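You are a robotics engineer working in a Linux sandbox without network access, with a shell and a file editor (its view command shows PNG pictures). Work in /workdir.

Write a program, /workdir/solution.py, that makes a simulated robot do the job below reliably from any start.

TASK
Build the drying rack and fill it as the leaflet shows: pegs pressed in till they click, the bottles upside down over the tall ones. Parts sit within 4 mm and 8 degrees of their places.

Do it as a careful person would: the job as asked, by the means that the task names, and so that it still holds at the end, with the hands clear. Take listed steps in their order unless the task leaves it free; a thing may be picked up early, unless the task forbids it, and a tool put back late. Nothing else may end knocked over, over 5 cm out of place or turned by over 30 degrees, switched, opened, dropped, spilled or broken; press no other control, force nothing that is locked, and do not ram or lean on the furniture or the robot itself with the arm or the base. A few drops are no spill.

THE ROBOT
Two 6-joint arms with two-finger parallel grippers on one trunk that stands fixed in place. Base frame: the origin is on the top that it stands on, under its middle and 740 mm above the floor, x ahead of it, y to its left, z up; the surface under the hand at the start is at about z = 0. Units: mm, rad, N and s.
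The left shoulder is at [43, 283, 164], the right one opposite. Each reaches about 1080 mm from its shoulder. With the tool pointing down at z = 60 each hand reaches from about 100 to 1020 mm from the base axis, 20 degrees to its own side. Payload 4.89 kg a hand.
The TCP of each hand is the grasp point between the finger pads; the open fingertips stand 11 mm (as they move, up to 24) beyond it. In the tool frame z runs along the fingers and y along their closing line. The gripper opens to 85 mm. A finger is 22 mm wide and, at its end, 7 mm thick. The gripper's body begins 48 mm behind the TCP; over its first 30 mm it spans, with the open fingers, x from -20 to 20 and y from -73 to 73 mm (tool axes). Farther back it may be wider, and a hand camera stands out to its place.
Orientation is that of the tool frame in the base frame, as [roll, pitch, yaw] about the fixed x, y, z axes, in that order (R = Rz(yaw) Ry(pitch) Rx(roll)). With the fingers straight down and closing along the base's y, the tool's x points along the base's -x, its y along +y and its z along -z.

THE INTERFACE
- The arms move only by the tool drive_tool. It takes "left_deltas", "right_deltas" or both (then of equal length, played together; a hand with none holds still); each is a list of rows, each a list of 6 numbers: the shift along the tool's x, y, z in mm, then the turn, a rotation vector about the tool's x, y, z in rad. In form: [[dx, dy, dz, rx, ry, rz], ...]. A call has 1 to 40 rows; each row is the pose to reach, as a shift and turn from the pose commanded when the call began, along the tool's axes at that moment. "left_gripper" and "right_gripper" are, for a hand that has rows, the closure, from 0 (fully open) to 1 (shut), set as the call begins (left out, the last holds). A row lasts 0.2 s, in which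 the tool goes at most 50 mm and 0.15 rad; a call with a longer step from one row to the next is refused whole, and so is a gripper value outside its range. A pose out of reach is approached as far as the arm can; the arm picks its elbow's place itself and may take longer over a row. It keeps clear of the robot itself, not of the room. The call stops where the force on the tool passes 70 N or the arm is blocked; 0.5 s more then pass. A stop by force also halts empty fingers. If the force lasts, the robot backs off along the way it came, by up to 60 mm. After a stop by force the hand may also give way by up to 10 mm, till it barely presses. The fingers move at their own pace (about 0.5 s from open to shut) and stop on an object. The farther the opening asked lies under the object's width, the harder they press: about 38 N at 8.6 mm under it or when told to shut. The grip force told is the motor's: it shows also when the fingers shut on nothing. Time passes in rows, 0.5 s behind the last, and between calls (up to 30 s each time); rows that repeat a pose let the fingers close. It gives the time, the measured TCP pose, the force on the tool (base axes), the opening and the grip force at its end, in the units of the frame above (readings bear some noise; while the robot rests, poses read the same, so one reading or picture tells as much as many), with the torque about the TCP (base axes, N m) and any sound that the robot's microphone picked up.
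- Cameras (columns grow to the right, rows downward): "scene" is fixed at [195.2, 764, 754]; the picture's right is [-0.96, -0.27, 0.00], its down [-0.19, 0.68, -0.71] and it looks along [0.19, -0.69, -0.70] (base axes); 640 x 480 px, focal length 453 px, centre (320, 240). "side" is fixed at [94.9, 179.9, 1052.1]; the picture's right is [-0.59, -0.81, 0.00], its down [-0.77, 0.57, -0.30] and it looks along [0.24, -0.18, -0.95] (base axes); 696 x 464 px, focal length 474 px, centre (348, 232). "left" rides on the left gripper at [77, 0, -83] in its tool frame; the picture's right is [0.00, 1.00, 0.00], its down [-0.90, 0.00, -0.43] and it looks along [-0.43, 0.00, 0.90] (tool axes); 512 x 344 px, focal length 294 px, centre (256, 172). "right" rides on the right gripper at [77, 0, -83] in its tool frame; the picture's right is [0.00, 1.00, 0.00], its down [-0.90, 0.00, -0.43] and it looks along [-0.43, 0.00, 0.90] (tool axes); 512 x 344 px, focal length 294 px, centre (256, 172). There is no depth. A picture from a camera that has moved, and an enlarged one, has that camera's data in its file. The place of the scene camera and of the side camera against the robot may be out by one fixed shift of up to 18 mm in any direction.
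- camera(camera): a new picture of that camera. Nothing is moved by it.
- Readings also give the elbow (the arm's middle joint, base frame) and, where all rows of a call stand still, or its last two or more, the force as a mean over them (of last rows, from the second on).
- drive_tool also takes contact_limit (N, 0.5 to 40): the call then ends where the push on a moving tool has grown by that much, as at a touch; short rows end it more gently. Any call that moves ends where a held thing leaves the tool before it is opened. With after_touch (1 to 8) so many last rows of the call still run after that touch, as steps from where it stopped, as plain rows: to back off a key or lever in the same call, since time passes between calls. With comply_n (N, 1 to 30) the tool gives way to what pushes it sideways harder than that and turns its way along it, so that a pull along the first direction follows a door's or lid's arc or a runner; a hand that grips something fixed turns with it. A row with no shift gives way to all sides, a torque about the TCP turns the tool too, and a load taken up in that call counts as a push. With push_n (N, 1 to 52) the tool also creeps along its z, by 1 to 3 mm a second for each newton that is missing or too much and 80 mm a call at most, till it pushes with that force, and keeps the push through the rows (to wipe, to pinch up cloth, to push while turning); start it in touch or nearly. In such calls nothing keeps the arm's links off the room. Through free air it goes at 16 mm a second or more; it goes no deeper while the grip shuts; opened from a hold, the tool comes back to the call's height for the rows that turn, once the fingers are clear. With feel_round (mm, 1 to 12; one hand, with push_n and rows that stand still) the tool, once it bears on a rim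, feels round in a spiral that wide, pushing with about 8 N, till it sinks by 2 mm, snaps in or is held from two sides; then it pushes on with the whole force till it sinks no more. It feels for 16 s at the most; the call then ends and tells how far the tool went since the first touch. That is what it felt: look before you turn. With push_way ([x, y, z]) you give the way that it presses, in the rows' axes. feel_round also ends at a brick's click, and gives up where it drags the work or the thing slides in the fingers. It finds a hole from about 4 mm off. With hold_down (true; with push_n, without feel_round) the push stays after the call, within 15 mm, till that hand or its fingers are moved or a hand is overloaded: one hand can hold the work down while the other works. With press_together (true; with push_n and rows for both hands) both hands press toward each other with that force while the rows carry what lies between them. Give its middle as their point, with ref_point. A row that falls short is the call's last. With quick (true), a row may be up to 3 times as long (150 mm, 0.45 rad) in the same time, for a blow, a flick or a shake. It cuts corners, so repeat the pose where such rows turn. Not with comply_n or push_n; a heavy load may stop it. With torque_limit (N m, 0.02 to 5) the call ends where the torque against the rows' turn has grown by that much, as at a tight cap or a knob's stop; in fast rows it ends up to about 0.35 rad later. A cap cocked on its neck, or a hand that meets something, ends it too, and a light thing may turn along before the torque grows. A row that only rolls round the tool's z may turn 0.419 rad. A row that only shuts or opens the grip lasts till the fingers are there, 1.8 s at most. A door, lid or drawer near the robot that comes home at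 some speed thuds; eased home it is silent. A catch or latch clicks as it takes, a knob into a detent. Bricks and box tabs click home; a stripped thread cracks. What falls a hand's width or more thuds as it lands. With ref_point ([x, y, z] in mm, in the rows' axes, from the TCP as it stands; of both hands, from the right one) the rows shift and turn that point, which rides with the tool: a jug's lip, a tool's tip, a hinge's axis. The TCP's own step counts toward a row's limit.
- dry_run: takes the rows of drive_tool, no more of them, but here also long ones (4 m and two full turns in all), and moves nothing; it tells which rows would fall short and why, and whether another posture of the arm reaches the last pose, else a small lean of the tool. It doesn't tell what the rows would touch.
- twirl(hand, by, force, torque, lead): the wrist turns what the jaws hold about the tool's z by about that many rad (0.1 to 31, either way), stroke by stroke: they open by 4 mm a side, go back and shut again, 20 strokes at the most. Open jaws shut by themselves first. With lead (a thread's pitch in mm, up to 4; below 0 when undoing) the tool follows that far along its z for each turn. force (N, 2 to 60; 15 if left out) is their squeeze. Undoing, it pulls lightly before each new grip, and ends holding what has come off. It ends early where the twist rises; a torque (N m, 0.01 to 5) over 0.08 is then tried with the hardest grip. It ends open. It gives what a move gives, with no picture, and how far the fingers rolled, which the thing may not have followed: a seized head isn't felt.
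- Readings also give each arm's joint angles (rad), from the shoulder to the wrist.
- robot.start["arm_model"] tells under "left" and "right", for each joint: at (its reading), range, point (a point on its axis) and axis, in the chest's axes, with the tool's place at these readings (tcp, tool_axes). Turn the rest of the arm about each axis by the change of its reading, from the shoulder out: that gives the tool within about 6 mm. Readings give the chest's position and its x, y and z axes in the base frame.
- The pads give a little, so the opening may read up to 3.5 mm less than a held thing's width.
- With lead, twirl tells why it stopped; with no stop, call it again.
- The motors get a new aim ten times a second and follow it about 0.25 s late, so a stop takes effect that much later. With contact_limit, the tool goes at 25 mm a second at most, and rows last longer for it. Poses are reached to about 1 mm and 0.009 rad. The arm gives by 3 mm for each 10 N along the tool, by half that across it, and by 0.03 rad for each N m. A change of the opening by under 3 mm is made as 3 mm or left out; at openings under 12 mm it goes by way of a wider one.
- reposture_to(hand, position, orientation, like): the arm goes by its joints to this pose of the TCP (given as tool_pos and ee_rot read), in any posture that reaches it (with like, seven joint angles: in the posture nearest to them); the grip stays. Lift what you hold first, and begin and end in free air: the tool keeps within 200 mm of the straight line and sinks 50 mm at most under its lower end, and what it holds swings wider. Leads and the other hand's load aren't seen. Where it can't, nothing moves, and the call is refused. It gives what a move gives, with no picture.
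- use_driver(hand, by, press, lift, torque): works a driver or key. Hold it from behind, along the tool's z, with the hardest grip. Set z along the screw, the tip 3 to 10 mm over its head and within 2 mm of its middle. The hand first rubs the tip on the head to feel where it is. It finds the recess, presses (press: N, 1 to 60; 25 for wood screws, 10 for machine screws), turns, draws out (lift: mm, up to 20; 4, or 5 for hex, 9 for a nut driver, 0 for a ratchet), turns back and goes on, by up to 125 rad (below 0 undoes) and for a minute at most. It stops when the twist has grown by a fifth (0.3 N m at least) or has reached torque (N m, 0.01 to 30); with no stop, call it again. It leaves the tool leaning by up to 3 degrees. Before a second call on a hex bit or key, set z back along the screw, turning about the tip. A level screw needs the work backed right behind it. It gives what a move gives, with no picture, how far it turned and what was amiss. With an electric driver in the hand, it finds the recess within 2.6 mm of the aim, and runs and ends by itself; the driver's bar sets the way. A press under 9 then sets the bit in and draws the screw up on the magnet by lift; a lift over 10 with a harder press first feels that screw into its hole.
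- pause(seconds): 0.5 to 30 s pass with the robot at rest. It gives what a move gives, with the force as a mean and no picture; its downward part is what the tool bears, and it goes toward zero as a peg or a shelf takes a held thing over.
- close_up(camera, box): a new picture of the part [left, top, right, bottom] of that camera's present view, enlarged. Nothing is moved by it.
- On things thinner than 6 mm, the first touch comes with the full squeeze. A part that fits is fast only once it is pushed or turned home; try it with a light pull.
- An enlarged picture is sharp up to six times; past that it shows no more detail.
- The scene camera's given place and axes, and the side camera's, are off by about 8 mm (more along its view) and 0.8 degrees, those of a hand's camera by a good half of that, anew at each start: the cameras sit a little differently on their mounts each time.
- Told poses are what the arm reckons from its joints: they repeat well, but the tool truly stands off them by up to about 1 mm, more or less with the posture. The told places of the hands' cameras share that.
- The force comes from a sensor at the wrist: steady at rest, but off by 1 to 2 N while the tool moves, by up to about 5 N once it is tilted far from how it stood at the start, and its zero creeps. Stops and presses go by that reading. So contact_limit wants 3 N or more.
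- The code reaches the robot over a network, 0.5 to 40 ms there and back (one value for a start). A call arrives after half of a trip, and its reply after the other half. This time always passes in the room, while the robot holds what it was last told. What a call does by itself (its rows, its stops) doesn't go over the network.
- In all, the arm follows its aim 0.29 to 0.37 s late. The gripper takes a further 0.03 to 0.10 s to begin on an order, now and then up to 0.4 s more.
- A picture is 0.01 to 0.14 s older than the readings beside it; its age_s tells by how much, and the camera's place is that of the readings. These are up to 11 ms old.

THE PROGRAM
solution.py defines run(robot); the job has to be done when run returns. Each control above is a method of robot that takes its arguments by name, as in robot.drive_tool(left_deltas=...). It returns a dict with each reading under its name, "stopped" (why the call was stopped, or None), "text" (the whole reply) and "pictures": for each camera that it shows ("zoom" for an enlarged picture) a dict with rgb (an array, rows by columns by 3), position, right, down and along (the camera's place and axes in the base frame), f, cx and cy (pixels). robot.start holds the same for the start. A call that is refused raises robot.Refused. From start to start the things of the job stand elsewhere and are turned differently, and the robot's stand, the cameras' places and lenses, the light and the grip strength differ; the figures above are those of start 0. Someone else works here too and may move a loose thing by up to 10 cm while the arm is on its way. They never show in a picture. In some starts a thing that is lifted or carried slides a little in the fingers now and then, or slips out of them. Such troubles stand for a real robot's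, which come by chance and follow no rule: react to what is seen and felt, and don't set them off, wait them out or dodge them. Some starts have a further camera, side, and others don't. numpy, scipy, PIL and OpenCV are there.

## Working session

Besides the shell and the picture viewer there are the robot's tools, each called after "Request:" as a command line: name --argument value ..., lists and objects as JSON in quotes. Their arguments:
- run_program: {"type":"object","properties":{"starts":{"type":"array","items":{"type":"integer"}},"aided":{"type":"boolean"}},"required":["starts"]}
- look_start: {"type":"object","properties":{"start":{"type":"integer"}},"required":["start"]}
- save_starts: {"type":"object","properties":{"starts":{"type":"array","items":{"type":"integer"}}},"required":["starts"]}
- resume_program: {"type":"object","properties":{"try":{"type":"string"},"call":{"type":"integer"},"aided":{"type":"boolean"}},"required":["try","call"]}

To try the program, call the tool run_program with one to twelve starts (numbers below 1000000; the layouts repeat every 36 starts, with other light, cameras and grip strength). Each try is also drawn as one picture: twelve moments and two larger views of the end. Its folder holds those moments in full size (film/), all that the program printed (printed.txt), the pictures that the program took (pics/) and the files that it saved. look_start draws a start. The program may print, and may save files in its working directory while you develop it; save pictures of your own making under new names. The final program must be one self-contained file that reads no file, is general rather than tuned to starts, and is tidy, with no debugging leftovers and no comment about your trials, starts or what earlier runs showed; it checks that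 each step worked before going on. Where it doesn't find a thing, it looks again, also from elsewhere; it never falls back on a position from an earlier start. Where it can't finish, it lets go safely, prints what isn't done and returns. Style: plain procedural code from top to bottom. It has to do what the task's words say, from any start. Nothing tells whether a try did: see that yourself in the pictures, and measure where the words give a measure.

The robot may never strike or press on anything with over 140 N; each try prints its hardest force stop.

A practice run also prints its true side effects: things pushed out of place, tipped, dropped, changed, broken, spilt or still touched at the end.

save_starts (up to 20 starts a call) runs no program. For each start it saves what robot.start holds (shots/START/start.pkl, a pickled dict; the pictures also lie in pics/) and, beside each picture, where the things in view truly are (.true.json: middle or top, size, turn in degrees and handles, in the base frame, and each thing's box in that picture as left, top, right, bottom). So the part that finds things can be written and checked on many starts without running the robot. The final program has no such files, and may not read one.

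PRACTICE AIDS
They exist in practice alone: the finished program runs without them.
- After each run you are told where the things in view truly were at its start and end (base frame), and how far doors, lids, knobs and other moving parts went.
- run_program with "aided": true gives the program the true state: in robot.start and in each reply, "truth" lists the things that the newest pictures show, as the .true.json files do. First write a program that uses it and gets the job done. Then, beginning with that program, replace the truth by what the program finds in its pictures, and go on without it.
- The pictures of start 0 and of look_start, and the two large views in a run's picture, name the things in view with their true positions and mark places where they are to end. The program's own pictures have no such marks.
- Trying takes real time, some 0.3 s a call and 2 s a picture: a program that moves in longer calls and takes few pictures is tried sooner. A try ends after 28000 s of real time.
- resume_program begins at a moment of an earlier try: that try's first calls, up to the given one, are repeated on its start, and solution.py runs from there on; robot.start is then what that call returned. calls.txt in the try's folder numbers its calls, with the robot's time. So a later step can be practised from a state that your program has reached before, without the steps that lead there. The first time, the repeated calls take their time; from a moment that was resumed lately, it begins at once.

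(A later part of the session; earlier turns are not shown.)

```bash
cd /workdir && cat dev/p6_handling.py
```

```text
# ---------------------------------------------------------------- looking round

def look_at(hand, thing):
    if thing["kind"] == "deck":
        return wide_view(hand)
    return near_view(hand, corners(part_solids(thing)[0]))


def unlike(views):
    """A dislike for camera poses that are turned like those of these views."""
    def dislike(lenses):
        turns = [np.linalg.norm(steps(view["mount"], lenses)[1], axis=1) for view in views]
        return 8 * np.maximum(1.6 - np.min(turns, 0), 0) if views else 0
    return dislike


def look_round():
    """Scan one part of the table after another, beginning where a part was last lost."""
    spots, lost, job["lost"] = SEARCH_SPOTS, job["lost"], None
    if lost is not None:
        spots = [lost[:2]] + sorted(spots, key=lambda spot: np.linalg.norm(spot - lost[:2]))
    for tilt, (x, y) in itertools.product((0, 35, 55), spots):
        for hand in HANDS if y > 0 else HANDS[::-1]:
            if look_from(hand, (x, y, 0), 430, tilt):
                scan(wide_view(hand))
                yield
                break


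def survey(least, kinds):
    """Look round till the place of every part of these kinds is known."""
    needed = collections.Counter(kind for kind, _ in STEPS if kind in kinds)
    for count, _ in zip(range(1, 2 * len(SEARCH_SPOTS)), look_round()):
        things = job["things"] + [load for load in job["load"].values() if load]
        if count >= least and not needed - collections.Counter(thing["kind"] for thing in things):
            break


def look_closely(hand, thing):
    """Look at a loose part from the side, and make sure which way round it is."""
    axis = thing["pose"][:3, 2]
    if look_from(hand, place_of(thing), 230, 35, lambda lenses: 6 * np.abs(lenses[:, :3, 2] @ axis)):
        scan(wide_view(hand))
    if thing["kind"] == "holder" and look_from(hand, place_of(thing), 230, 45,
                                               lambda lenses: -12 * np.abs(lenses[:, :3, 2] @ axis)):
        scan(wide_view(hand))
    if thing["views"]:
        thing.update(right_way_round(thing, thing["views"]))


def find_workplace():
    """Find the tray with both cameras, and from it the board, the furniture and the leaflet."""
    job["fixtures"] = [box(np.eye(4), spans) for spans in UNEXPLORED]
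    views, trays = [], []
    for hand in HANDS:
        for y in (150, 0, -150, 350, -350):
            view = look_from(hand, (330, -mirror(hand)[1] * y, 0), 500, 0) and wide_view(hand)
            tray = view and find_tray(view)
            if tray:
                balance_colours(view, tray)
                views.append(view)
                trays.append(tray["pose"])
                break
    if not trays:
        raise Trouble("the tray was not found")
    set_fixtures(frame(np.mean(trays, 0)[:3, 3], Z, np.mean(trays, 0)[:3, 0]))
    job.update(things=[{"kind": "tray", "pose": job["board"]}], overview=views)
    find_leaflet([])
    for view in views:
        scan(view)


def reconcile(views, decks):
    """Correct a camera roughly, so that the decks found in its views become one; gives that one."""
    hand = views[0]["hand"]
    seen = [project(view, apply(deck["pose"], SOCKET_TOPS))[0] for view, deck in zip(views, decks)]

    def misfit(values):
        job["correction"][hand] = turn(values[3:6], values[:3])
        sockets = apply(decks[0]["pose"] @ turn(values[9:], values[6:9]), SOCKET_TOPS)
        return np.r_[np.subtract([project(view, sockets)[0] for view in views], seen).ravel(), values[:3] / 4]

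    values = least_squares(misfit, np.zeros(12), x_scale=np.tile(np.repeat((1, 0.005), 3), 2)).x
    job["correction"][hand] = turn(values[3:6], values[:3])
    return dict(decks[0], pose=decks[0]["pose"] @ turn(values[9:], values[6:9]))


def calibrate(hand):
    """Learn how a camera sits on its mount from views of the deck from all round."""
    deck, sightings, before = known("deck")[0], [], job["correction"][hand]
    for distance, tilt in ((250, 0), (250, 30), (250, 30), (380, 0), (250, 30), (300, 15), (280, 30), (340, 15)):
        if look_from(hand, place_of(deck), distance, tilt, unlike([view for view, _ in sightings])):
            view = wide_view(hand)
            sighted = find_deck(view, place_of(deck)[2])
            sightings += [(view, sighted)] if sighted else []
        if len(sightings) > 3:
            views, decks = zip(*sightings)
            found, doubt = reconcile(views, decks), (30, 30, 10, 0.05)
            if "seat" in deck:
                found["pose"] = frame(np.r_[place_of(found)[:2], DECK_LEVEL], Z, found["pose"][:3, 0])
                doubt = (30, 30, 0.25, 0.001)
            found = fit(found, views, (6, 5, 3, 2, 1.2, 1.2), doubt, calibrating=True)
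            if all(fit(found, [view], (1.2,))["match"] > 0.8 * sighted["match"] for view, sighted in sightings):
                deck.update(found)
                job["calibrated"].add(hand)
                return
            job["correction"][hand], sightings = before, sightings[1:]
    if "views" in deck:
        forget(deck)
    raise Trouble(f"the {hand} camera could not be calibrated")


def measure_tray(hand):
    tray = known("tray")[0]
    for distance in (300, 350, 400):
        if look_from(hand, place_of(tray), distance, 0):
            view = wide_view(hand)
            rough = find_tray(view) or tray
            found = fit(dict(rough, pose=shifted(rough["pose"], -place_of(rough) * Z)), [view],
                        (12, 8, 5, 3, 2, 1.2), (30, 30, 0.1, 0.001))
            if is_clear(found):
                tray.update(found)
                set_fixtures(tray["pose"])
                return


# ---------------------------------------------------------------- handling

def carried_over(pose, old, new):
    """A pose that goes along with a part from its old pose to its new one, but not with a spin of a round part."""
    ends = [thing["pose"] for thing in (old, new)]
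    if new["kind"] != "deck":
        ends[1] = frame(ends[1][:3, 3], ends[1][:3, 2], ends[0][:3, 0])
    return ends[1] @ np.linalg.inv(ends[0]) @ pose


def agrees(one, other, mm, degrees):
    """Whether two poses of a part are that near to each other."""
    shift, rotation = steps(one["pose"], other["pose"])
    tilt = angle(one["pose"][:3, 2], other["pose"][:3, 2])
    turned = np.degrees(np.linalg.norm(rotation)) if one["kind"] == "deck" else tilt
    return np.linalg.norm(shift) < mm and turned < degrees


def is_gripped(hand, kind, grip):
    """Whether the fingers hold a part. The soft seal is told by its spring alone, as its width gives."""
    if kind == "seal" and width_in(kind, grip) == WIDTH[kind]:
        return job["now"][hand + "_grip_force"] > 0.7 and gap(hand) < WIDTH[kind] + 3
    return -4.5 < gap(hand) - width_in(kind, grip) < 3


def close_on(hand, pose, kind, grip):
    """Shut the fingers if they have reached their pose; tells whether they hold the part."""
    if np.linalg.norm((tool(hand) - pose)[:3, 3]) > 3:
        return False
    drive(hand, [tool(hand)] * 5, max(width_in(kind, grip) - SQUEEZE[kind], 0))
    return is_gripped(hand, kind, grip)


def in_grip(hand, thing):
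    """The pose of a part in the frame of the tool, where the pads have brought it into the middle between them."""
    grip = np.linalg.inv(tool(hand)) @ thing["pose"]
    if thing["kind"] == "deck":
        return grip
    return frame(grip[:3, 3] * (1, 0, 1), grip[:3, 2] * ((0, 1, 0) if abs(grip[1, 2]) > 0.7 else (1, 0, 1)))


def note_grip(hand, thing):
    job["load"][hand] = {"kind": thing["kind"], "grip": in_grip(hand, thing)}


def lose(thing, why):
    """Give up what is known of the place of a part."""
    forget(thing)
    job["lost"] = place_of(thing)
    raise Trouble(f"the {thing['kind']} {why}")


def check_hold(hand):
    part = held(hand)
    if not is_gripped(hand, part["kind"], job["load"][hand]["grip"]):
        job["load"][hand] = None
        job["fallen"].add(part["kind"])
        lose(part, f"has slipped out of the {hand} hand")


def find_in_hand(hand, views):
    """The part that a hand holds, wherever it may have slid between the pads; or None."""
    expected, pivot = held(hand), tool(hand) @ turn(0 * Z, 12 * Z)
    best = fit(expected, views, (6, 4, 3, 2, 1.2, 1.2), (10, 10, 10, 0.2))
    for swing, slide in itertools.product((0, -0.3, 0.3, -0.6, 0.6), (0, 10, 20)):
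        if best["match"] > 0.65:
            break
        pose = shifted(pivot @ turn(swing * Y) @ np.linalg.inv(pivot) @ expected["pose"], -slide * Z)
        found = fit(dict(expected, pose=pose), views, (8, 6, 4, 3, 2, 1.2, 1.2), (10, 10, 10, 0.2))
        best = found if found["match"] > best["match"] + 0.03 else best
    return best if best["match"] > 0.45 else None


def check_grip(hand, closely=False):
    """Make sure that a part has not slid in the fingers. If in doubt, the other hand looks at it from the side."""
    check_hold(hand)
    expected, watcher = held(hand), OTHER[hand]
    if expected["kind"] == "seal":
        return
    views = [look_at(hand, expected)]
    found = fit(expected, views, (4, 2, 1.2, 1.2), (2, 2, 2, 0.05))
    if expected["kind"] != "deck":
        mm, degrees = (1.3, 1.5) if expected["kind"] in TIGHT else (2, 3)
        if not closely and found["match"] > 0.55 and agrees(expected, found, mm, degrees):
            return
        across = tool(hand)[:3, 1]
        if look_from(watcher, place_of(expected), 220, 65, lambda lenses: -8 * np.abs(lenses[:, :3, 2] @ across)):
            views.append(near_view(watcher, corners(part_solids(expected)[0]), 30))
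    found = find_in_hand(hand, views)
    if found is None:
        lay_aside(hand)
        raise Trouble(f"it is not clear how the {expected['kind']} lies in the {hand} hand")
    note_grip(hand, found)
    if not agrees(expected, held(hand), 2.5, 3):
        raise Trouble(f"the {expected['kind']} has slid in the {hand} hand")


def in_the_way(kind, target):
    """The loose parts of a kind that lie where one of them is to go."""
    solids, balls = part_solids({"kind": kind, "pose": target}), part_balls({"kind": kind})
    return [part for part in loose(kind) if (distances(apply(part["pose"], balls[:, :3]), solids) < balls[:, 3]).any()]


def neighbours(point):
    """The loose parts round a point, the nearest first."""
    def distance(part):
        return np.linalg.norm(place_of(part) - point)

    return sorted((part for part in loose() if 0 < distance(part) < 170), key=distance)


def way_to_remove(parts):
    """The first of some loose parts that can be taken away, and the way to do that; or None."""
    ways = ((part, plan(part, None)) for part in parts)
    return next((entry for entry in ways if entry[1] is not None), None)


def way_to_clear(thing, target):
    """The same for the loose parts that keep the hands from this one."""
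    kept, others = job["things"], neighbours(place_of(thing))
    for count, other in enumerate(others, 1):
        forget(other)
        if plan(thing, target) is not None:
            job["things"] = kept
            return way_to_remove(others[:count][::-1])
    job["things"] = kept
    return None


def choose(kind, target):
    """A loose part of a kind, or else one that is in its way, and how to take it. The table is searched if need be."""
    for count, _ in enumerate(itertools.chain([None], look_round())):
        parts, last_resort = in_the_way(kind, target) or loose(kind), None
        for thing in sorted(parts, key=lambda thing: np.linalg.norm(place_of(thing) - target[:3, 3])):
            settle(thing)
            way = plan(thing, target)
            if way is not None and way["use"] != "lay aside":
                return thing, way
            last_resort = last_resort or way and (thing, way)
        for thing in parts if count else ():
            last_resort = last_resort or way_to_clear(thing, target)
        if sum(way["use"] == "lay aside" for way in job["tried"]) > 2:
            crowd = [part for part in neighbours(target[:3, 3]) if part["kind"] != kind]
            last_resort = way_to_remove(crowd) or last_resort
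        if last_resort:
            return last_resort
        job["tried"] = []
        job["fallen"].add(kind)
        for thing in parts:
            forget(thing)
            job["lost"] = place_of(thing)
    raise Impasse(f"no {kind} was found that can be taken")


def choose_with_care(kind, seat):
    """The same, after the hand that is to take the part has had a close look at it."""
    thing, way = choose(kind, place_for(kind, seat))
    for _ in range(4):
        seen, hand = thing, way["hand"]
        if hand not in job["calibrated"]:
            calibrate(hand)
        if kind == "deck":
            measure_tray(hand)
        look_closely(hand, thing)
        if not any(part is seen for part in loose()):
            lose(seen, "is no longer where it was")
        thing, way = choose(kind, place_for(kind, seat))
        if thing is seen and way["hand"] == hand:
            break
    return thing, way


def take(needed, seat):
    """Pick up the part that is needed next."""
    thing, way = choose_with_care(needed, seat)
    kind, hand, pose, planned = thing["kind"], way["hand"], way["pose"], dict(thing)
    views, before = [view for view in thing["views"] if view["hand"] == hand][-2:], {id(part) for part in loose()}
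    job["tried"].append(way)
    way["blame"] = 1
    travel(hand, way["joints"][-1], way["opening"], way["parked"])
    scan(wide_view(hand))
    new = [solid for part in loose() if id(part) not in before for solid in part_solids(part)]
    if leeway(hand, way["joints"], way["opening"], new)[:, 0].min() < 0:
        raise Trouble(f"something is in the way to the {kind}")
    for is_near in (False, True):
        path = lead_in(pose, way["rise"])
        halfway = np.argmax(np.linalg.norm((path - pose)[:, :3, 3], axis=1) > 45)
        if is_near:
            creep(hand, path[:halfway - 1:-1])
        views.append(look_at(hand, thing))
        if fit(thing, views[-1:], (4, 2, 1.5), (4, 4, 3, 0.1))["match"] < 0.5:
            lose(thing, "is no longer where it was")
        thing.update(fit(thing, views, (3, 2, 1.2, 1.2)), views=views[-2:])
        pose = carried_over(way["pose"], planned, thing)
    if kind in TIGHT[1:]:
        thing.update(right_way_round(thing, views))
    if not agrees(planned, thing, 4, 8):
        way["blame"] = 0.4
        raise Trouble(f"the {kind} lies otherwise than it seemed")
    path = lead_in(pose, way["rise"])
    align(hand, path[halfway])
    creep(hand, path[halfway - 1::-1])
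    if not close_on(hand, pose, kind, way["grip"]):
        set_gap(hand, way["opening"])
        creep(hand, lead_in(tool(hand), way["rise"])[1:-1], 15)
        lose(thing, "was missed by the fingers")
    way["blame"] = 0.5
    forget(thing)
    note_grip(hand, thing)
    move(hand, lead_in(tool(hand), way["rise"])[1:])
    check_hold(hand)


def hand_over(giver, meeting):
    """Pass a part to the other hand."""
    taker, kind = OTHER[giver], job["load"][giver]["kind"]
    travel(giver, meeting["giver"], None, aside(giver, meeting["giver"], gap(giver)))
    travel(taker, meeting["taker"], meeting["opening"])
    check_hold(giver)
    expected = held(giver)
    found = find_in_hand(giver, [look_at(giver, expected), look_at(taker, expected)])
    if found is None or not agrees(expected, found, 4, 5):
        check_grip(giver, closely=True)
        raise Trouble(f"the {kind} was not clearly seen in the {giver} hand")
    found["pose"] = frame(place_of(found), (tool(giver) @ in_grip(giver, found))[:3, 2])
    pose = carried_over(tool(giver) @ meeting["relative"], expected, found)
    align(taker, shifted(pose, -55 * pose[:3, 2]))
    creep(taker, [pose])
    check_hold(giver)
    if not close_on(taker, pose, kind, meeting["grip"]):
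        set_gap(taker, meeting["opening"])
        move(taker, [shifted(pose, -70 * pose[:3, 2])])
        raise Trouble(f"the {taker} hand has missed the {kind}")
    note_grip(taker, found)
    job["load"][giver] = None
    set_gap(giver, meeting["opening"])
    move(giver, [shifted(tool(giver), -70 * tool(giver)[:3, 2])])
    check_hold(taker)


def let_go(hand, opening):
    """Open the fingers and draw them away."""
    kind, job["load"][hand] = job["load"][hand]["kind"], None
    set_gap(hand, opening)
    path = lead_in(tool(hand), LEAD_IN[kind])
    creep(hand, path[1:-3], 15)
    move(hand, path[-3:])


def lay_aside(hand):
    """Put a part down on a free spot, from where it can be taken afresh."""
    part = held(hand)
    way = way_to_lay_aside(hand, part["kind"], job["load"][hand]["grip"])
    if way is None:
        raise Trouble(f"there is no room to put the {part['kind']} down")
    travel(hand, way["joints"][-1], None, way["parked"])
    creep(hand, list(lead_in(way["pose"], 40)[::-1]) + [shifted(way["pose"], -3 * Z)], 4)
    check_hold(hand)
    job["lost"] = place_of(held(hand))
    let_go(hand, way["opening"])


# ---------------------------------------------------------------- putting parts in

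def place_for(kind, seat):
    """The pose of a part in the finished rack."""
    if kind == "deck":
        return shifted(known("tray")[0]["pose"], DECK_LEVEL * Z)
    return known("deck")[0]["pose"] @ frame((*seat, LENGTH[kind] / 2 + 3 * (kind == "brush")))


def is_placed(kind, seat):
    return any(thing.get("seat") == seat for thing in known(kind))


def follow_deck():
    """The parts that are in their places go along with the deck."""
    for part in job["things"]:
        if "seat" in part and part["kind"] != "deck":
            part["pose"] = place_for(part["kind"], part["seat"])


def note_placed(kind, seat):
    pose = place_for(kind, seat)
    for thing in in_the_way(kind, pose):
        forget(thing)
    job["things"].append({"kind": kind, "pose": pose, "seat": seat})
    job.update(tried=[], balks=0)
    follow_deck()


def refit_deck(view):
    """The deck has a little play in the tray. It may also have been lifted out."""
    deck = known("deck")[0]
    level = fit(deck, [view], (5, 3, 2, 1.2), (3, 3, 0.1, 0.001))
    shifts = np.r_[0 * ROUND[:1], 14 * ROUND[::4]] if level["match"] < 0.4 else [0 * Z]
    free = max((fit(dict(deck, pose=shifted(deck["pose"], by)), [view], (12, 10, 8, 5, 3, 2, 1.2), (20, 20, 8, 0.1))
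                for by in shifts), key=lambda thing: thing["match"])
    has_moved = is_clear(free) and free["match"] > level["match"] + 0.15 and not agrees(level, free, 3, 1.5)
    if has_moved or level["match"] > 0.5 and level["in sight"] > 0.15:
        deck.update(free if has_moved else level)
        follow_deck()
    if has_moved:
        del deck["seat"]
        deck["views"] = [view]
        raise Trouble("the deck has come out of the tray")


def is_seated(kind, seat, view):
    """Whether a part shows upright in its place."""
    if kind == "deck":
        deck = {"kind": kind, "pose": place_for(kind, seat)}
        found = fit(deck, [view], (6, 4, 2, 1.2, 1.2), (4, 4, 0.1, 0.001))
        return found["match"] > 0.62 and found["in sight"] > 0.25 and agrees(deck, found, 8, 3)
    refit_deck(view)
    part = {"kind": kind, "pose": place_for(kind, seat)}
    found = fit(part, [view], (4, 2, 1.2, 1.2), (4, 4, 0.3, 0.005))
    if kind == "holder" and not is_placed("brush", seat) and mouth_end(found, view) < 0:
        return False
    return found["match"] > 0.5 and found["in sight"] > 0.25 and agrees(part, found, 3, 3)


def press(hand, force, over=None, **options):
    """Push the tool straight down with a force. The arm gives way sideways under it, unless it is kept over a point."""
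    pose = tool(hand)
    offset = np.zeros(3) if over is None else (over - pose[:3, 3]) * (1, 1, 0)
    rows = [shifted(pose, min(row / 3, 1) * offset) for row in range(1, 7)]
    drive(hand, rows, push_n=force, push_way=(-pose[2, :3]).tolist(), **options)


def press_home(hand, over):
    """Press ever harder till there is a click or the fingers slide down the peg, and then ease off."""
    lowest, deck = tool(hand)[2, 3] - DETENT - 5, part_solids(known("deck")[0])
    for force in (17, 24, 31, 38, 45, 52):
        if not job["clicked"] and tool(hand)[2, 3] > lowest and finger_room(tool(hand)[None], gap(hand), deck)[0] > 1:
            press(hand, force, over)
    for force in (14, 3):
        press(hand, force, over)


def press_on_top(hand, peg):
    """Right a peg that stands loose in its socket, and press it home with the tips of the shut fingers."""
    half, views = LENGTH[peg["kind"]] / 2, [look_at(hand, peg)]
    if look_from(hand, place_of(peg), 230, 35, unlike(views)):
        views.append(look_at(hand, peg))
    foot = shifted(peg["pose"], (DETENT - half) * Z)
    poses = foot @ turn(np.r_[0 * ROUND[:1], 0.25 * ROUND[::4]]) @ frame(half * Z)
    fits = [fit(dict(peg, pose=pose), views, (6, 4, 3, 2, 1.2), (4, 4, 1, 0.2)) for pose in poses]
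    found = max(fits, key=lambda thing: thing["match"])
    top, home = apply(found["pose"], [half * Z])[0], place_of(peg) + half * Z
    for heading in sorted(ROUND, key=lambda heading: -heading @ tool(hand)[:3, 0]) if found["match"] > 0.4 else ():
        path = lead_in(frame(top + fingertip(0) * Z, -Z, heading), 25)
        way = reaches(hand, path, 0.0, room_solids())
        if way is not None:
            set_gap(hand, 0)
            travel(hand, way[0][-1], None, way[1])
            align(hand, path[-4])
            if not creep(hand, [shifted(path[0], -(DETENT + 3) * Z)]):
                press(hand, 5)
                press(hand, 5, home)
                press_home(hand, home)
            move(hand, lead_in(tool(hand), 25)[-4:])
            break


def sticks(hand):
    """Whether the deck rises with a peg that is drawn up a little, as it does once the stud is in its hole."""
    pose, decks = tool(hand), known("deck")
    for rise in (0, 5):
        creep(hand, [shifted(pose, rise * Z)], 15)
        decks.append(fit(decks[-1], [wide_view(hand)], (8, 5, 3, 2, 1.2, 1.2), (10, 10, 10, 0.1)))
    creep(hand, [pose])
    foot = np.r_[place_of(held(hand))[:2], DECK_LEVEL]
    return apply(decks[2]["pose"] @ np.linalg.inv(decks[1]["pose"]), [foot])[0, 2] > DECK_LEVEL + 2.2


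def push_in(hand, pose):
    """Press a peg into its socket, which the tool has reached at this pose; tells whether the stud has entered.

    A stud that bears on the rim of the hole is pushed toward its middle, and the tool goes along with that.
    """
    job["clicked"], unloaded = False, force_on(hand)
    creep(hand, [shifted(pose, -4 * Z)])
    over = touch = tool(hand)[:3, 3]

    def has_entered():
        check_hold(hand)
        return tool(hand)[2, 3] < max(pose[2, 3] + STUD_ENTERED, touch[2] - 1)

    for force in (10, 10, 14):
        press(hand, force, over)
        if has_entered():
            break
        over = over + np.clip(0.5 * (force_on(hand) - unloaded), -1, 1)
    else:
        press(hand, 10, feel_round=2)
        press(hand, 3)
        over = tool(hand)[:3, 3]
        press(hand, 20, over)
        press(hand, 3, over)
    is_beside = tool(hand)[2, 3] < pose[2, 3] + 1 or np.linalg.norm((over - touch)[:2]) > 7
    if not job["clicked"] and (is_beside or not has_entered()) and not sticks(hand):
        return False
    press_home(hand, over)
    return True


def lower(hand, pose):
    """Lower a part into its place, which the tool has reached at this pose; tells whether it has gone in."""
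    kind = job["load"][hand]["kind"]
    creep(hand, [shifted(pose, -4 * Z)])
    check_hold(hand)
    for means in ({"over": pose[:3, 3]}, {"feel_round": 4}) if kind in TIGHT else ():
        if tool(hand)[2, 3] > pose[2, 3] + SEATED[kind]:
            press(hand, 10, **means)
            press(hand, 3)
    return tool(hand)[2, 3] < pose[2, 3] + SEATED[kind]


def put(hand, seat, way):
    """Bring the part that a hand holds to its place, let it go, and make sure that it sits there."""
    kind = job["load"][hand]["kind"]
    travel(hand, way["joints"][-1], None, way["parked"])
    check_grip(hand, closely=job["balks"] > 0)
    if kind != "deck":
        refit_deck(wide_view(hand))
    part = {"kind": kind, "pose": place_for(kind, seat), "seat": seat}
    pose = carried_over(way["pose"], {"pose": way["pose"] @ job["load"][hand]["grip"]}, part)
    path = lead_in(pose, LEAD_IN[kind])
    move(hand, path[:-5:-1])
    align(hand, path[-4])
    if not (push_in if "peg" in kind else lower)(hand, pose):
        job["balks"] += 1
        move(hand, lead_in(tool(hand), LEAD_IN[kind])[-4:])
        lose(part, "does not go into its place")
    let_go(hand, way["opening"])
    if "peg" in kind:
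        for _ in range(2):
            if not job["clicked"]:
                press_on_top(hand, part)
        is_done = job["clicked"]
    else:
        is_done = (is_seated(kind, seat, wide_view(hand))
                   or look_from(hand, place_of(part), 260, 30) and is_seated(kind, seat, wide_view(hand)))
    if not is_done:
        job["fallen"].add(kind)
        lose(part, "does not sit as it should")
    note_placed(kind, seat)


# ---------------------------------------------------------------- the job

def withdraw():
    """After a trouble, bring the hands up and take note of a part that has slipped out."""
    for hand in HANDS:
        if job["load"][hand] is not None:
            check_hold(hand)
    for hand in HANDS:
        if tool(hand)[2, 3] < 110:
            creep(hand, lead_in(tool(hand), 40)[1:], 15)


def advance(kind, seat):
    """Do the next thing that brings a part of a kind nearer to its seat."""
    if job["lost"] is not None:
        survey(1, [kind])
    hand = next((hand for hand in HANDS if job["load"][hand] is not None), None)
    target = place_for(kind, seat)
    if job["balks"] > 3:
        return inspect() if hand is None else lay_aside(hand)
    if hand is None:
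        has_fallen_in = "peg" not in kind and in_the_way(kind, target) and all(
            look_from(watcher, target[:3, 3], 260, 20) and is_seated(kind, seat, wide_view(watcher))
            for watcher in sorted(job["calibrated"]))
        return note_placed(kind, seat) if has_fallen_in else take(kind, seat)
    load = job["load"][hand]
    if load["kind"] != kind or in_the_way(kind, target) or width_in(kind, load["grip"]) != WIDTH[kind]:
        return lay_aside(hand)
    if angle(load["grip"][:3, 2], -Z) < MOST_PITCH[kind] + 5:
        way = next(ways_to_put(hand, kind, load["grip"], target), None)
        if way is not None:
            return put(hand, seat, way)
    meeting = None if kind in RINGS + ("deck",) else way_to_hand_over(hand, kind, load["grip"], target)
    return lay_aside(hand) if meeting is None else hand_over(hand, meeting)


def attempt(step, *arguments):
    """Try a step; tells whether it went without trouble. Data that cannot be worked out count as trouble too."""
    try:
        if job["troubled"]:
            withdraw()
        job["troubled"] = False
        step(*arguments)
    except (Trouble, job["robot"].Refused, ValueError, LookupError, cv2.error) as trouble:
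        print(f"Trouble: {trouble}.")
        job["troubled"] = True
    return not job["troubled"]


def persist(step, *arguments):
    if not any(attempt(step, *arguments) for _ in range(4)):
        raise Impasse("a step has failed again and again")


def undone(steps_to_do=STEPS):
    return [step for step in steps_to_do if not is_placed(*step)]


def install(steps_to_do):
    """Work on the first step that is not done, till all are."""
    tries = collections.Counter()
    while undone(steps_to_do):
        step = undone(steps_to_do)[0]
        tries[step] += 1
        if tries[step] > 24:
            raise Impasse(f"the {step[0]} could not be put in")
        attempt(advance, *step)


def inspect():
    """Look at the rack from several sides. A part that shows in its place in none of the views counts as lost."""
    doubtful = [part for part in job["things"] if "seat" in part and part["kind"] not in TIGHT[:3]]
    views, job["balks"] = [], 0
    for hand in HANDS * 3:
        if doubtful and look_from(hand, place_of(known("deck")[0]) + 30 * Z, 300, 30, unlike(views)):
            views.append(wide_view(hand))
            doubtful = [part for part in doubtful if not is_seated(part["kind"], part["seat"], views[-1])]
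    for part in doubtful:
        forget(part)
        job["lost"] = place_of(part)


def clear_hands():
    """Put down what is still held, and park the arms."""
    for hand in HANDS:
        if job["load"][hand] is not None:
            lay_aside(hand)
    for hand in HANDS:
        travel(hand, PARKED[0])


def build():
    persist(find_workplace)
    install(STEPS[:1])
    for hand in HANDS:
        persist(calibrate, hand)
    find_leaflet(job["overview"])
    persist(survey, 8, SEATS)
    for _ in range(3):
        install(STEPS)
        persist(inspect)
        if not undone():
            break


def run(robot):
    job.clear()
    job.update(robot=robot, now=robot.start, load=dict.fromkeys(HANDS), random=np.random.default_rng(0))
    job.update(things=[], fixtures=[], lost=None, fallen=set(), tried=[], balks=0, clicked=False, troubled=False)
    job.update(calibrated=set(), correction=dict.fromkeys(HANDS, np.eye(4)), balance=dict.fromkeys(HANDS, np.ones(3)),
               focal={hand: robot.start["pictures"][hand]["f"] for hand in HANDS})
    try:
        build()
    except Impasse as impasse:
        print(f"Stopping: {impasse}.")
    if not any(attempt(clear_hands) for _ in range(4)):
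        print("Not done: the hands are not clear.")
    print(f"Not in place: {', '.join(kind for kind, _ in undone())}." if undone() else "The rack is built and filled.")
```

```bash
cd /workdir && ls runs | tail -30; ls runs/037_start48 | head -30; grep -c . runs/037_start48/log.txt; for r in runs/036_* runs/037_*; do [ -d $r ] && echo $r $(grep -c feel_round $r/log.txt) $(grep refit_deck $r/log.txt | head -1 | cut -c20-70) $(grep refit_deck $r/log.txt | tail -1 | cut -c20-70); done
```

```text
032_start17
032_start18
032_start26
032_start27
032_start34
033_start11
033_start14
033_start15
033_start16
033_start18
033_start20
034_start25
034_start29
034_start30
034_start31
034_start32
034_start35
035_start32
036_start36
036_start37
036_start39
036_start40
036_start41
036_start42
037_start43
037_start44
037_start45
037_start48
037_start49
037_start54
calls.txt
cp_0.pkl
cp_1.pkl
cp_10.pkl
cp_11.pkl
cp_12.pkl
cp_13.pkl
cp_14.pkl
cp_15.pkl
cp_16.pkl
cp_2.pkl
cp_3.pkl
cp_4.pkl
cp_5.pkl
cp_6.pkl
cp_7.pkl
cp_8.pkl
cp_9.pkl
cp_surveyed.pkl
film
film.png
log.txt
pics
printed.txt
solution.py
views.pkl
568
runs/036_start36 1 eck v[38] [320.11 79.66 23.57] d[ 0.56 -0.36 -0. eck v[161] [316.99 77.9 23.54] d[-0.02 0.13 -0.
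runs/036_start37 1 eck v[34] [320.01 -20.17 23.44] d[0.21 0.45 0.01] eck v[156] [316.19 -20.52 23.5 ] d[-0.68 -0.41 0.
runs/036_start39 0 eck v[34] [320.04 -19.56 23.52] d[-0.33 -0.05 -0. eck v[165] [316.65 -19.24 23.53] d[-0.94 0.54 0.
runs/036_start40 0 eck v[34] [321.35 129.27 23.67] d[-0.76 0.49 0.0 eck v[155] [320.24 127.66 23.7 ] d[ 0.73 -1.71 -0.
runs/036_start41 2 eck v[35] [320.79 -20.49 23.61] d[-0.31 0.38 0.0 eck v[167] [317.49 -24.89 23.7 ] d[ 0.62 -0.2 0.
runs/036_start42 3 eck v[40] [320.17 30.38 23.61] d[-0.22 0.15 0. eck v[178] [316.98 33.05 23.58] d[0.19 0.78 0. ]
runs/037_start43 0 eck v[34] [269.28 -20.2 23.64] d[-0.58 0.41 0.0 eck v[182] [267.47 -21.69 23.72] d[ 0. -0. 0.
runs/037_start44 2 eck v[40] [319.29 -20.16 23.46] d[-0.52 0.28 -0. eck v[160] [318.17 -19.84 23.44] d[-0.91 0.22 0.
runs/037_start45 1 eck v[40] [320.15 80.3 23.58] d[ 0.04 -0.02 0. eck v[187] [318.28 82.88 23.63] d[0.47 0.73 0.01]
runs/037_start48 2 eck v[34] [320.76 79.27 23.63] d[ 0.35 -0.3 0. eck v[185] [320.46 73.12 23.55] d[-0. 0. -0.
runs/037_start49 1 eck v[34] [319.83 79.65 23.56] d[-0.06 0.11 0. eck v[155] [317.91 80.83 23.55] d[-0.61 1.45 0.
runs/037_start54 0 eck v[38] [321.14 28.11 23.57] d[ 0.29 -0.25 0.0 eck v[170] [317.8 27.09 23.54] d[-0.37 -0.72 -0.
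```

```bash
cd /workdir && cat dev/p2_motion.py && cat dev/dbg.py dev/e7.py dev/e14.py
```

```text
# ---------------------------------------------------------------- moving

def drive(hand, poses, opening=None, **options):
    """Play poses as rows; tells why the call stopped, or None."""
    options[hand + "_deltas"] = np.hstack(steps(tool(hand), np.array(poses))).tolist()
    if opening is not None:
        options[hand + "_gripper"] = float(np.clip(1 - opening / FULL_GAP, 0, 1))
    job["now"] = job["robot"].drive_tool(**options)
    job["clicked"] |= "snap" in job["now"]["text"] or "click" in job["now"]["text"]
    return job["now"]["stopped"]


def play(hand, poses, opening=None):
    """Follow poses through free air; tells whether the tool has arrived."""
    poses = list(poses) + [poses[-1]] * 2
    while poses:
        poses[:1] = straight(tool(hand), poses[0], 48)
        too_far = np.linalg.norm(steps(tool(hand), np.array(poses[:40]))[1], axis=1) > 2.9
        count = np.argmax(too_far) if too_far.any() else len(too_far)
        rows, poses = poses[:count], poses[count:]
        stopped = drive(hand, rows, opening)
        if stopped:
            raise Trouble(f"the {hand} arm was stopped: {stopped}")
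        shift, rotation = steps(tool(hand), rows[-1])
        if np.linalg.norm(shift) > 8 or np.linalg.norm(rotation) > 0.06:
            return False
    return True


def move(hand, poses, opening=None):
    """Go straight from one pose to the next."""
    poses = [tool(hand)] + list(poses)
    if not play(hand, np.concatenate([straight(a, b) for a, b in zip(poses, poses[1:])]), opening):
        raise Trouble(f"the {hand} arm fell short of its goal")


def align(hand, pose):
    """Move to a pose, and take out what error is left."""
    for _ in range(4):
        shift, rotation = steps(tool(hand), pose)
        if np.linalg.norm(shift) > 0.5 or np.linalg.norm(rotation) > 0.005:
            move(hand, [pose])


def follow(hand, goal, opening=None):
    """Move an arm to a posture along a free way, at the pace that the rows allow; tells whether it got there."""
    way = find_way(hand, goal, max(gap(hand), opening or 0))
    if way is None:
        return False
    exact = inverse(hand, tool(hand))
    way[0] = exact if np.isfinite(exact).all() else way[0]
    fine = np.concatenate([np.linspace(a, b, int(effort(a, b) * 60) + 2) for a, b in zip(way, way[1:])])
    poses = forward(hand, fine)[0]
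    shifts, rotations = steps(poses[:-1], poses[1:])
    pace = np.maximum(np.linalg.norm(shifts, axis=1) / 47, np.linalg.norm(rotations, axis=1) / 0.14)
    rows = np.r_[0, np.cumsum(np.maximum(pace, np.abs(np.diff(fine, axis=0)).max(1) / 0.2))]
    marks = np.linspace(0, rows[-1], int(rows[-1]) + 2)[1:]
    return play(hand, forward(hand, np.column_stack([np.interp(marks, rows, q) for q in fine.T]))[0], opening)


def parkings(hand):
    """The parked postures of an arm that its shoulder can swing to, past the things that stand beside it."""
    for parked in PARKED:
        sweep = np.linspace(np.r_[posture(hand)[0], parked[1:]], parked, 30)
        room = distances(forward(hand, sweep)[1][:, 1, 1], room_solids()) - LIMB_RADII[1]
        if room.min() >= min(SHOULDER_BERTH, room[0]):
            yield parked


def try_travel(hand, goal, opening=None, parked=None):
    """Bring an arm to a posture, and tell whether it got there.

    The other arm is first brought to its own, and parked if it still bars the way.
    """
    other = OTHER[hand]
    postures = [posture(other) if parked is None else parked]
    for parked in itertools.chain(postures, parkings(other) if job["load"][other] is None else ()):
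        if is_spared(hand, goal, parked, opening or gap(hand), -3):
            ready = (effort(posture(other), parked) < 0.1
                     or is_spared(other, parked, posture(hand), gap(other), -3) and follow(other, parked)
                     or follow(hand, PARKED[0]) and follow(other, parked))
            if ready and follow(hand, goal, opening):
                return True
    return False


def travel(hand, goal, opening=None, parked=None):
    if not try_travel(hand, goal, opening, parked):
        raise Trouble(f"there is no free way for the {hand} arm")


def is_spared(hand, joints, parked, opening, least=0):
    """Whether these postures of an arm keep clear of the other arm in its posture."""
    return leeway(hand, joints, opening, [], other_arm(hand, parked), job["load"][hand])[:, 2:4].min() >= least


def aside(hand, joints, opening):
    """A posture of the other arm that leaves room for these postures: its present one or a parked one; or None."""
    postures = itertools.chain([posture(OTHER[hand])], parkings(OTHER[hand]))
    return next((parked for parked in postures if is_spared(hand, joints, parked, opening)), None)


def set_gap(hand, opening):
    drive(hand, [tool(hand)] * 2, opening)


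def creep(hand, poses, limit=5.0):
    """Move slowly through poses, up to a touch; tells whether there was none."""
    poses = [tool(hand)] + list(poses)
    rows = np.concatenate([straight(a, b, 4.5) for a, b in zip(poses, poses[1:])])
    return not any(drive(hand, rows[first:first + 40], contact_limit=limit) for first in range(0, len(rows), 40))


# ======== debug
import pickle, time, os
np.set_printoptions(suppress=True, precision=2, linewidth=200)
VIEWS = []
_make_view = make_view
def make_view(hand, shot, rgb):
    v = _make_view(hand, shot, rgb); v['id'] = len(VIEWS)
    VIEWS.append(dict(hand=hand, rgb=cv2.imencode('.jpg', rgb[..., ::-1], [1, 97])[1], mount=v['mount'], f=v['f'], centre=v['centre'], now={k: x for k, x in job['now'].items() if k not in ('pictures', 'text', 'truth')},
        correction=dict(job['correction']), balance=dict(job['balance']), things=[{k: x for k, x in t.items() if k != 'views'} for t in job['things']], load={h: l and dict(l) for h, l in job['load'].items()}, truth=job.get('truth'), call=job['robot'].n))
    return v
class Spy:
    def __init__(s, r, n=0): s.r = r; s.n = n; s.start = r.start; s.Refused = r.Refused; s.loud = False
    def __getattr__(s, name):
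        def call(**k):
            out = getattr(s.r, name)(**k); s.n += 1
            if 'truth' in out: job['truth'] = out['truth']
            if name == 'drive_tool' and (s.loud or out['stopped'] or 'push_n' in k or len([l for l in out['text'].split('\n') if not l.startswith(('left_', 'right_', 'chest', 'time', 'left joints allow', 'right joints allow', 'head pan', 'hardest press', 'stops so far'))])):
                h = 'left' if 'left_deltas' in k else 'right'
                extra = [l for l in out['text'].split('\n') if not l.startswith(('left_', 'right_', 'chest', 'time', 'left joints allow', 'right joints allow', 'head pan', 'hardest press', 'stops so far'))]
                log(f"   #{s.n} {h} { {a: round(b, 2) for a, b in k.items() if 'deltas' not in a and 'way' not in a} } pos {np.array(out[h+'_tool_pos'])} F {np.array(out[h+'_contact_force'])} gap {out[h+'_finger_gap']} grip {out[h+'_grip_force']} | {' / '.join(extra).replace('the force on the tool changed by as much as was asked; the commanded pose now lies on the row\'s line, as far along as the tool got', 'touch')[:300]}")
            return out
        return call
def dump():
    pickle.dump(VIEWS, open('views.pkl', 'wb'))
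def checkpoint(name):
    st = {k: v for k, v in job.items() if k not in ('robot', 'now')}
    st['things'] = [dict(t, views=[]) if 'views' in t else t for t in st['things']]
    pickle.dump((job['robot'].n, st), open(f'cp_{name}.pkl', 'wb')); log('checkpoint', name, 'call', job['robot'].n, 'time', job['now']['time'])
def init(robot):
    job.clear()
    job.update(robot=Spy(robot), now=robot.start, lost=None, fallen=set(), troubled=False, tried=[], balks=0, clicked=False, things=[], fixtures=[], calibrated=set(), random=np.random.default_rng(0), load=dict.fromkeys(HANDS),
               correction=dict.fromkeys(HANDS, np.eye(4)), balance=dict.fromkeys(HANDS, np.ones(3)), focal={h: robot.start['pictures'][h]['f'] if h in robot.start.get('pictures',{}) else 293.9 for h in HANDS})
def restore(robot, path):
    n, st = pickle.load(open(path, 'rb')); job.clear(); job.update(fallen=set(), tried=[], balks=0, clicked=False, troubled=False); job.update(st, robot=Spy(robot, n), now=robot.start, lost=None)
def pp(T): return f"{T[:3,3]} z{T[:3,2].round(3)} yaw {np.degrees(np.arctan2(T[1,0],T[0,0])):.2f}"
def corr(h): return np.hstack(steps(np.eye(4), job['correction'][h])) * [1, 1, 1, 57, 57, 57]
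def restore_view(robot, path, i):
    v = pickle.load(open(path, 'rb'))[i]; init(robot); job['robot'].n = v['call']
    job.update(correction=v['correction'], balance=v['balance'], load=v['load'], things=v['things'], calibrated=set(HANDS)); set_fixtures(known('tray')[0]['pose'])

LOG = open('log.txt', 'w')
def log(*a): print(*a, file=LOG, flush=True)
def diff(a, b): return f"d{place_of(b) - place_of(a)} {angle(a['pose'][:3,2], b['pose'][:3,2]):.1f}deg"
def wrap(name, before=None, after=None):
    f = globals()[name]
    def g(*a, **k):
        if before: before(*a, **k)
        r = f(*a, **k)
        if after: after(r, *a, **k)
        return r
    globals()[name] = g
import sys
def _fit_after(r, thing, views, *a, **k):
    who = sys._getframe(2).f_code.co_name
    if who in ('take', 'check_grip', 'find_in_hand', 'is_seated', 'refit_deck', 'calibrate', 'measure_tray', 'press_on_top'):
        log(f"   fit {who} {thing['kind']} v{[v.get('id') for v in views]} {place_of(r)} {diff(thing, r)} m{r['match']:.2f} s{r['in sight']:.2f}", corr(views[0]['hand']) if who == 'calibrate' else '')
wrap('fit', after=_fit_after)
wrap('plan', after=lambda w, t, *a: log(f"  plan {t['kind']} {place_of(t)} z{t['pose'][:3,2]} m{t.get('match', 0):.2f}:", w and f"{w['hand']} {w['use']} lean {angle(w['pose'][:3,2], -Z):.0f} pitch {angle(w['grip'][:3,2], -Z):.0f} grip {w['grip'][:3,3]} open {w['opening']}"))
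wrap('close_on', after=lambda r, h, pose, kind, grip: log(f"   close {h} {r} err {steps(pose, tool(h))[0]} gap {gap(h)} grip {job['now'][h + '_grip_force']} F {job['now'][h + '_contact_force']}"))
for _n in ('take', 'put', 'hand_over', 'lay_aside', 'press_on_top', 'calibrate', 'survey', 'inspect', 'clear_hands'):
    wrap(_n, before=lambda *a, _n=_n, **k: log(f"{_n} {[x for x in a if isinstance(x, (str, tuple))]} #{job['robot'].n} t{job['now']['time']:.0f}"))
wrap('let_go', before=lambda h, o: log(f"   let go at {place_of(held(h))} tilt {angle(held(h)['pose'][:3,2], Z):.1f} lean {angle(tool(h)[:3,2], -Z):.0f} F {job['now'][h + '_contact_force']}"))
wrap('scan', after=lambda r, v: log(f"  scan v{v.get('id')} {v['hand']}", {k: len(loose(k)) for k in COLOUR if loose(k)}))
_print = print
def print(*a, **k):
    if 'file' not in k: _print('!!', *a, f"#{job['robot'].n}", file=LOG, flush=True)
    if 'file' not in k and sys.exc_info()[0] not in (None, Trouble, Impasse):
        import traceback; traceback.print_exc(file=LOG); _print('EXCEPTION')
    _print(*a, **k)

class Abort(Exception): pass
TROUBLES = [0, 14]
def _count(ok, *a):
    TROUBLES[0] += not ok
    if TROUBLES[0] > TROUBLES[1]: raise Abort('too many troubles')
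wrap('attempt', after=_count)
wrap('put', after=lambda r, *a: checkpoint(16 - len(undone())) if not os.path.exists(f'cp_{16 - len(undone())}.pkl') else None)
wrap('survey', after=lambda r, least, kinds: checkpoint('surveyed') if least > 1 else None)
wrap('is_seated', after=lambda r, kind, seat, v: log('   seated', kind, seat, r))
wrap('right_way_round', after=lambda r, t, v: log('   upended', t['kind']) if r['pose'][:3, 2] @ t['pose'][:3, 2] < 0 else None)
wrap('push_in', before=lambda h, pose: log('   aim', pose[:3, 3], tool(h)[:3, 3], force_on(h)))
TROUBLES[1] = 20
_run = run
def run(robot):
    try:
        _run(Spy(robot))
    except Abort as a:
        print('aborted', a)
    finally:
        dump(); import resource; log('end', job['robot'].n, job['now']['time'], 'MB', resource.getrusage(0).ru_maxrss / 1e3, 'cpu', time.process_time())
CHANCE.update({None: 0, 'brush': 1})
def run(robot):
    try:
        restore(robot, '/workdir/runs/034_start32/cp_9.pkl'); job['fallen'] = {'collar'}
        install([STEPS[10], STEPS[16]])
    finally:
        dump()
```

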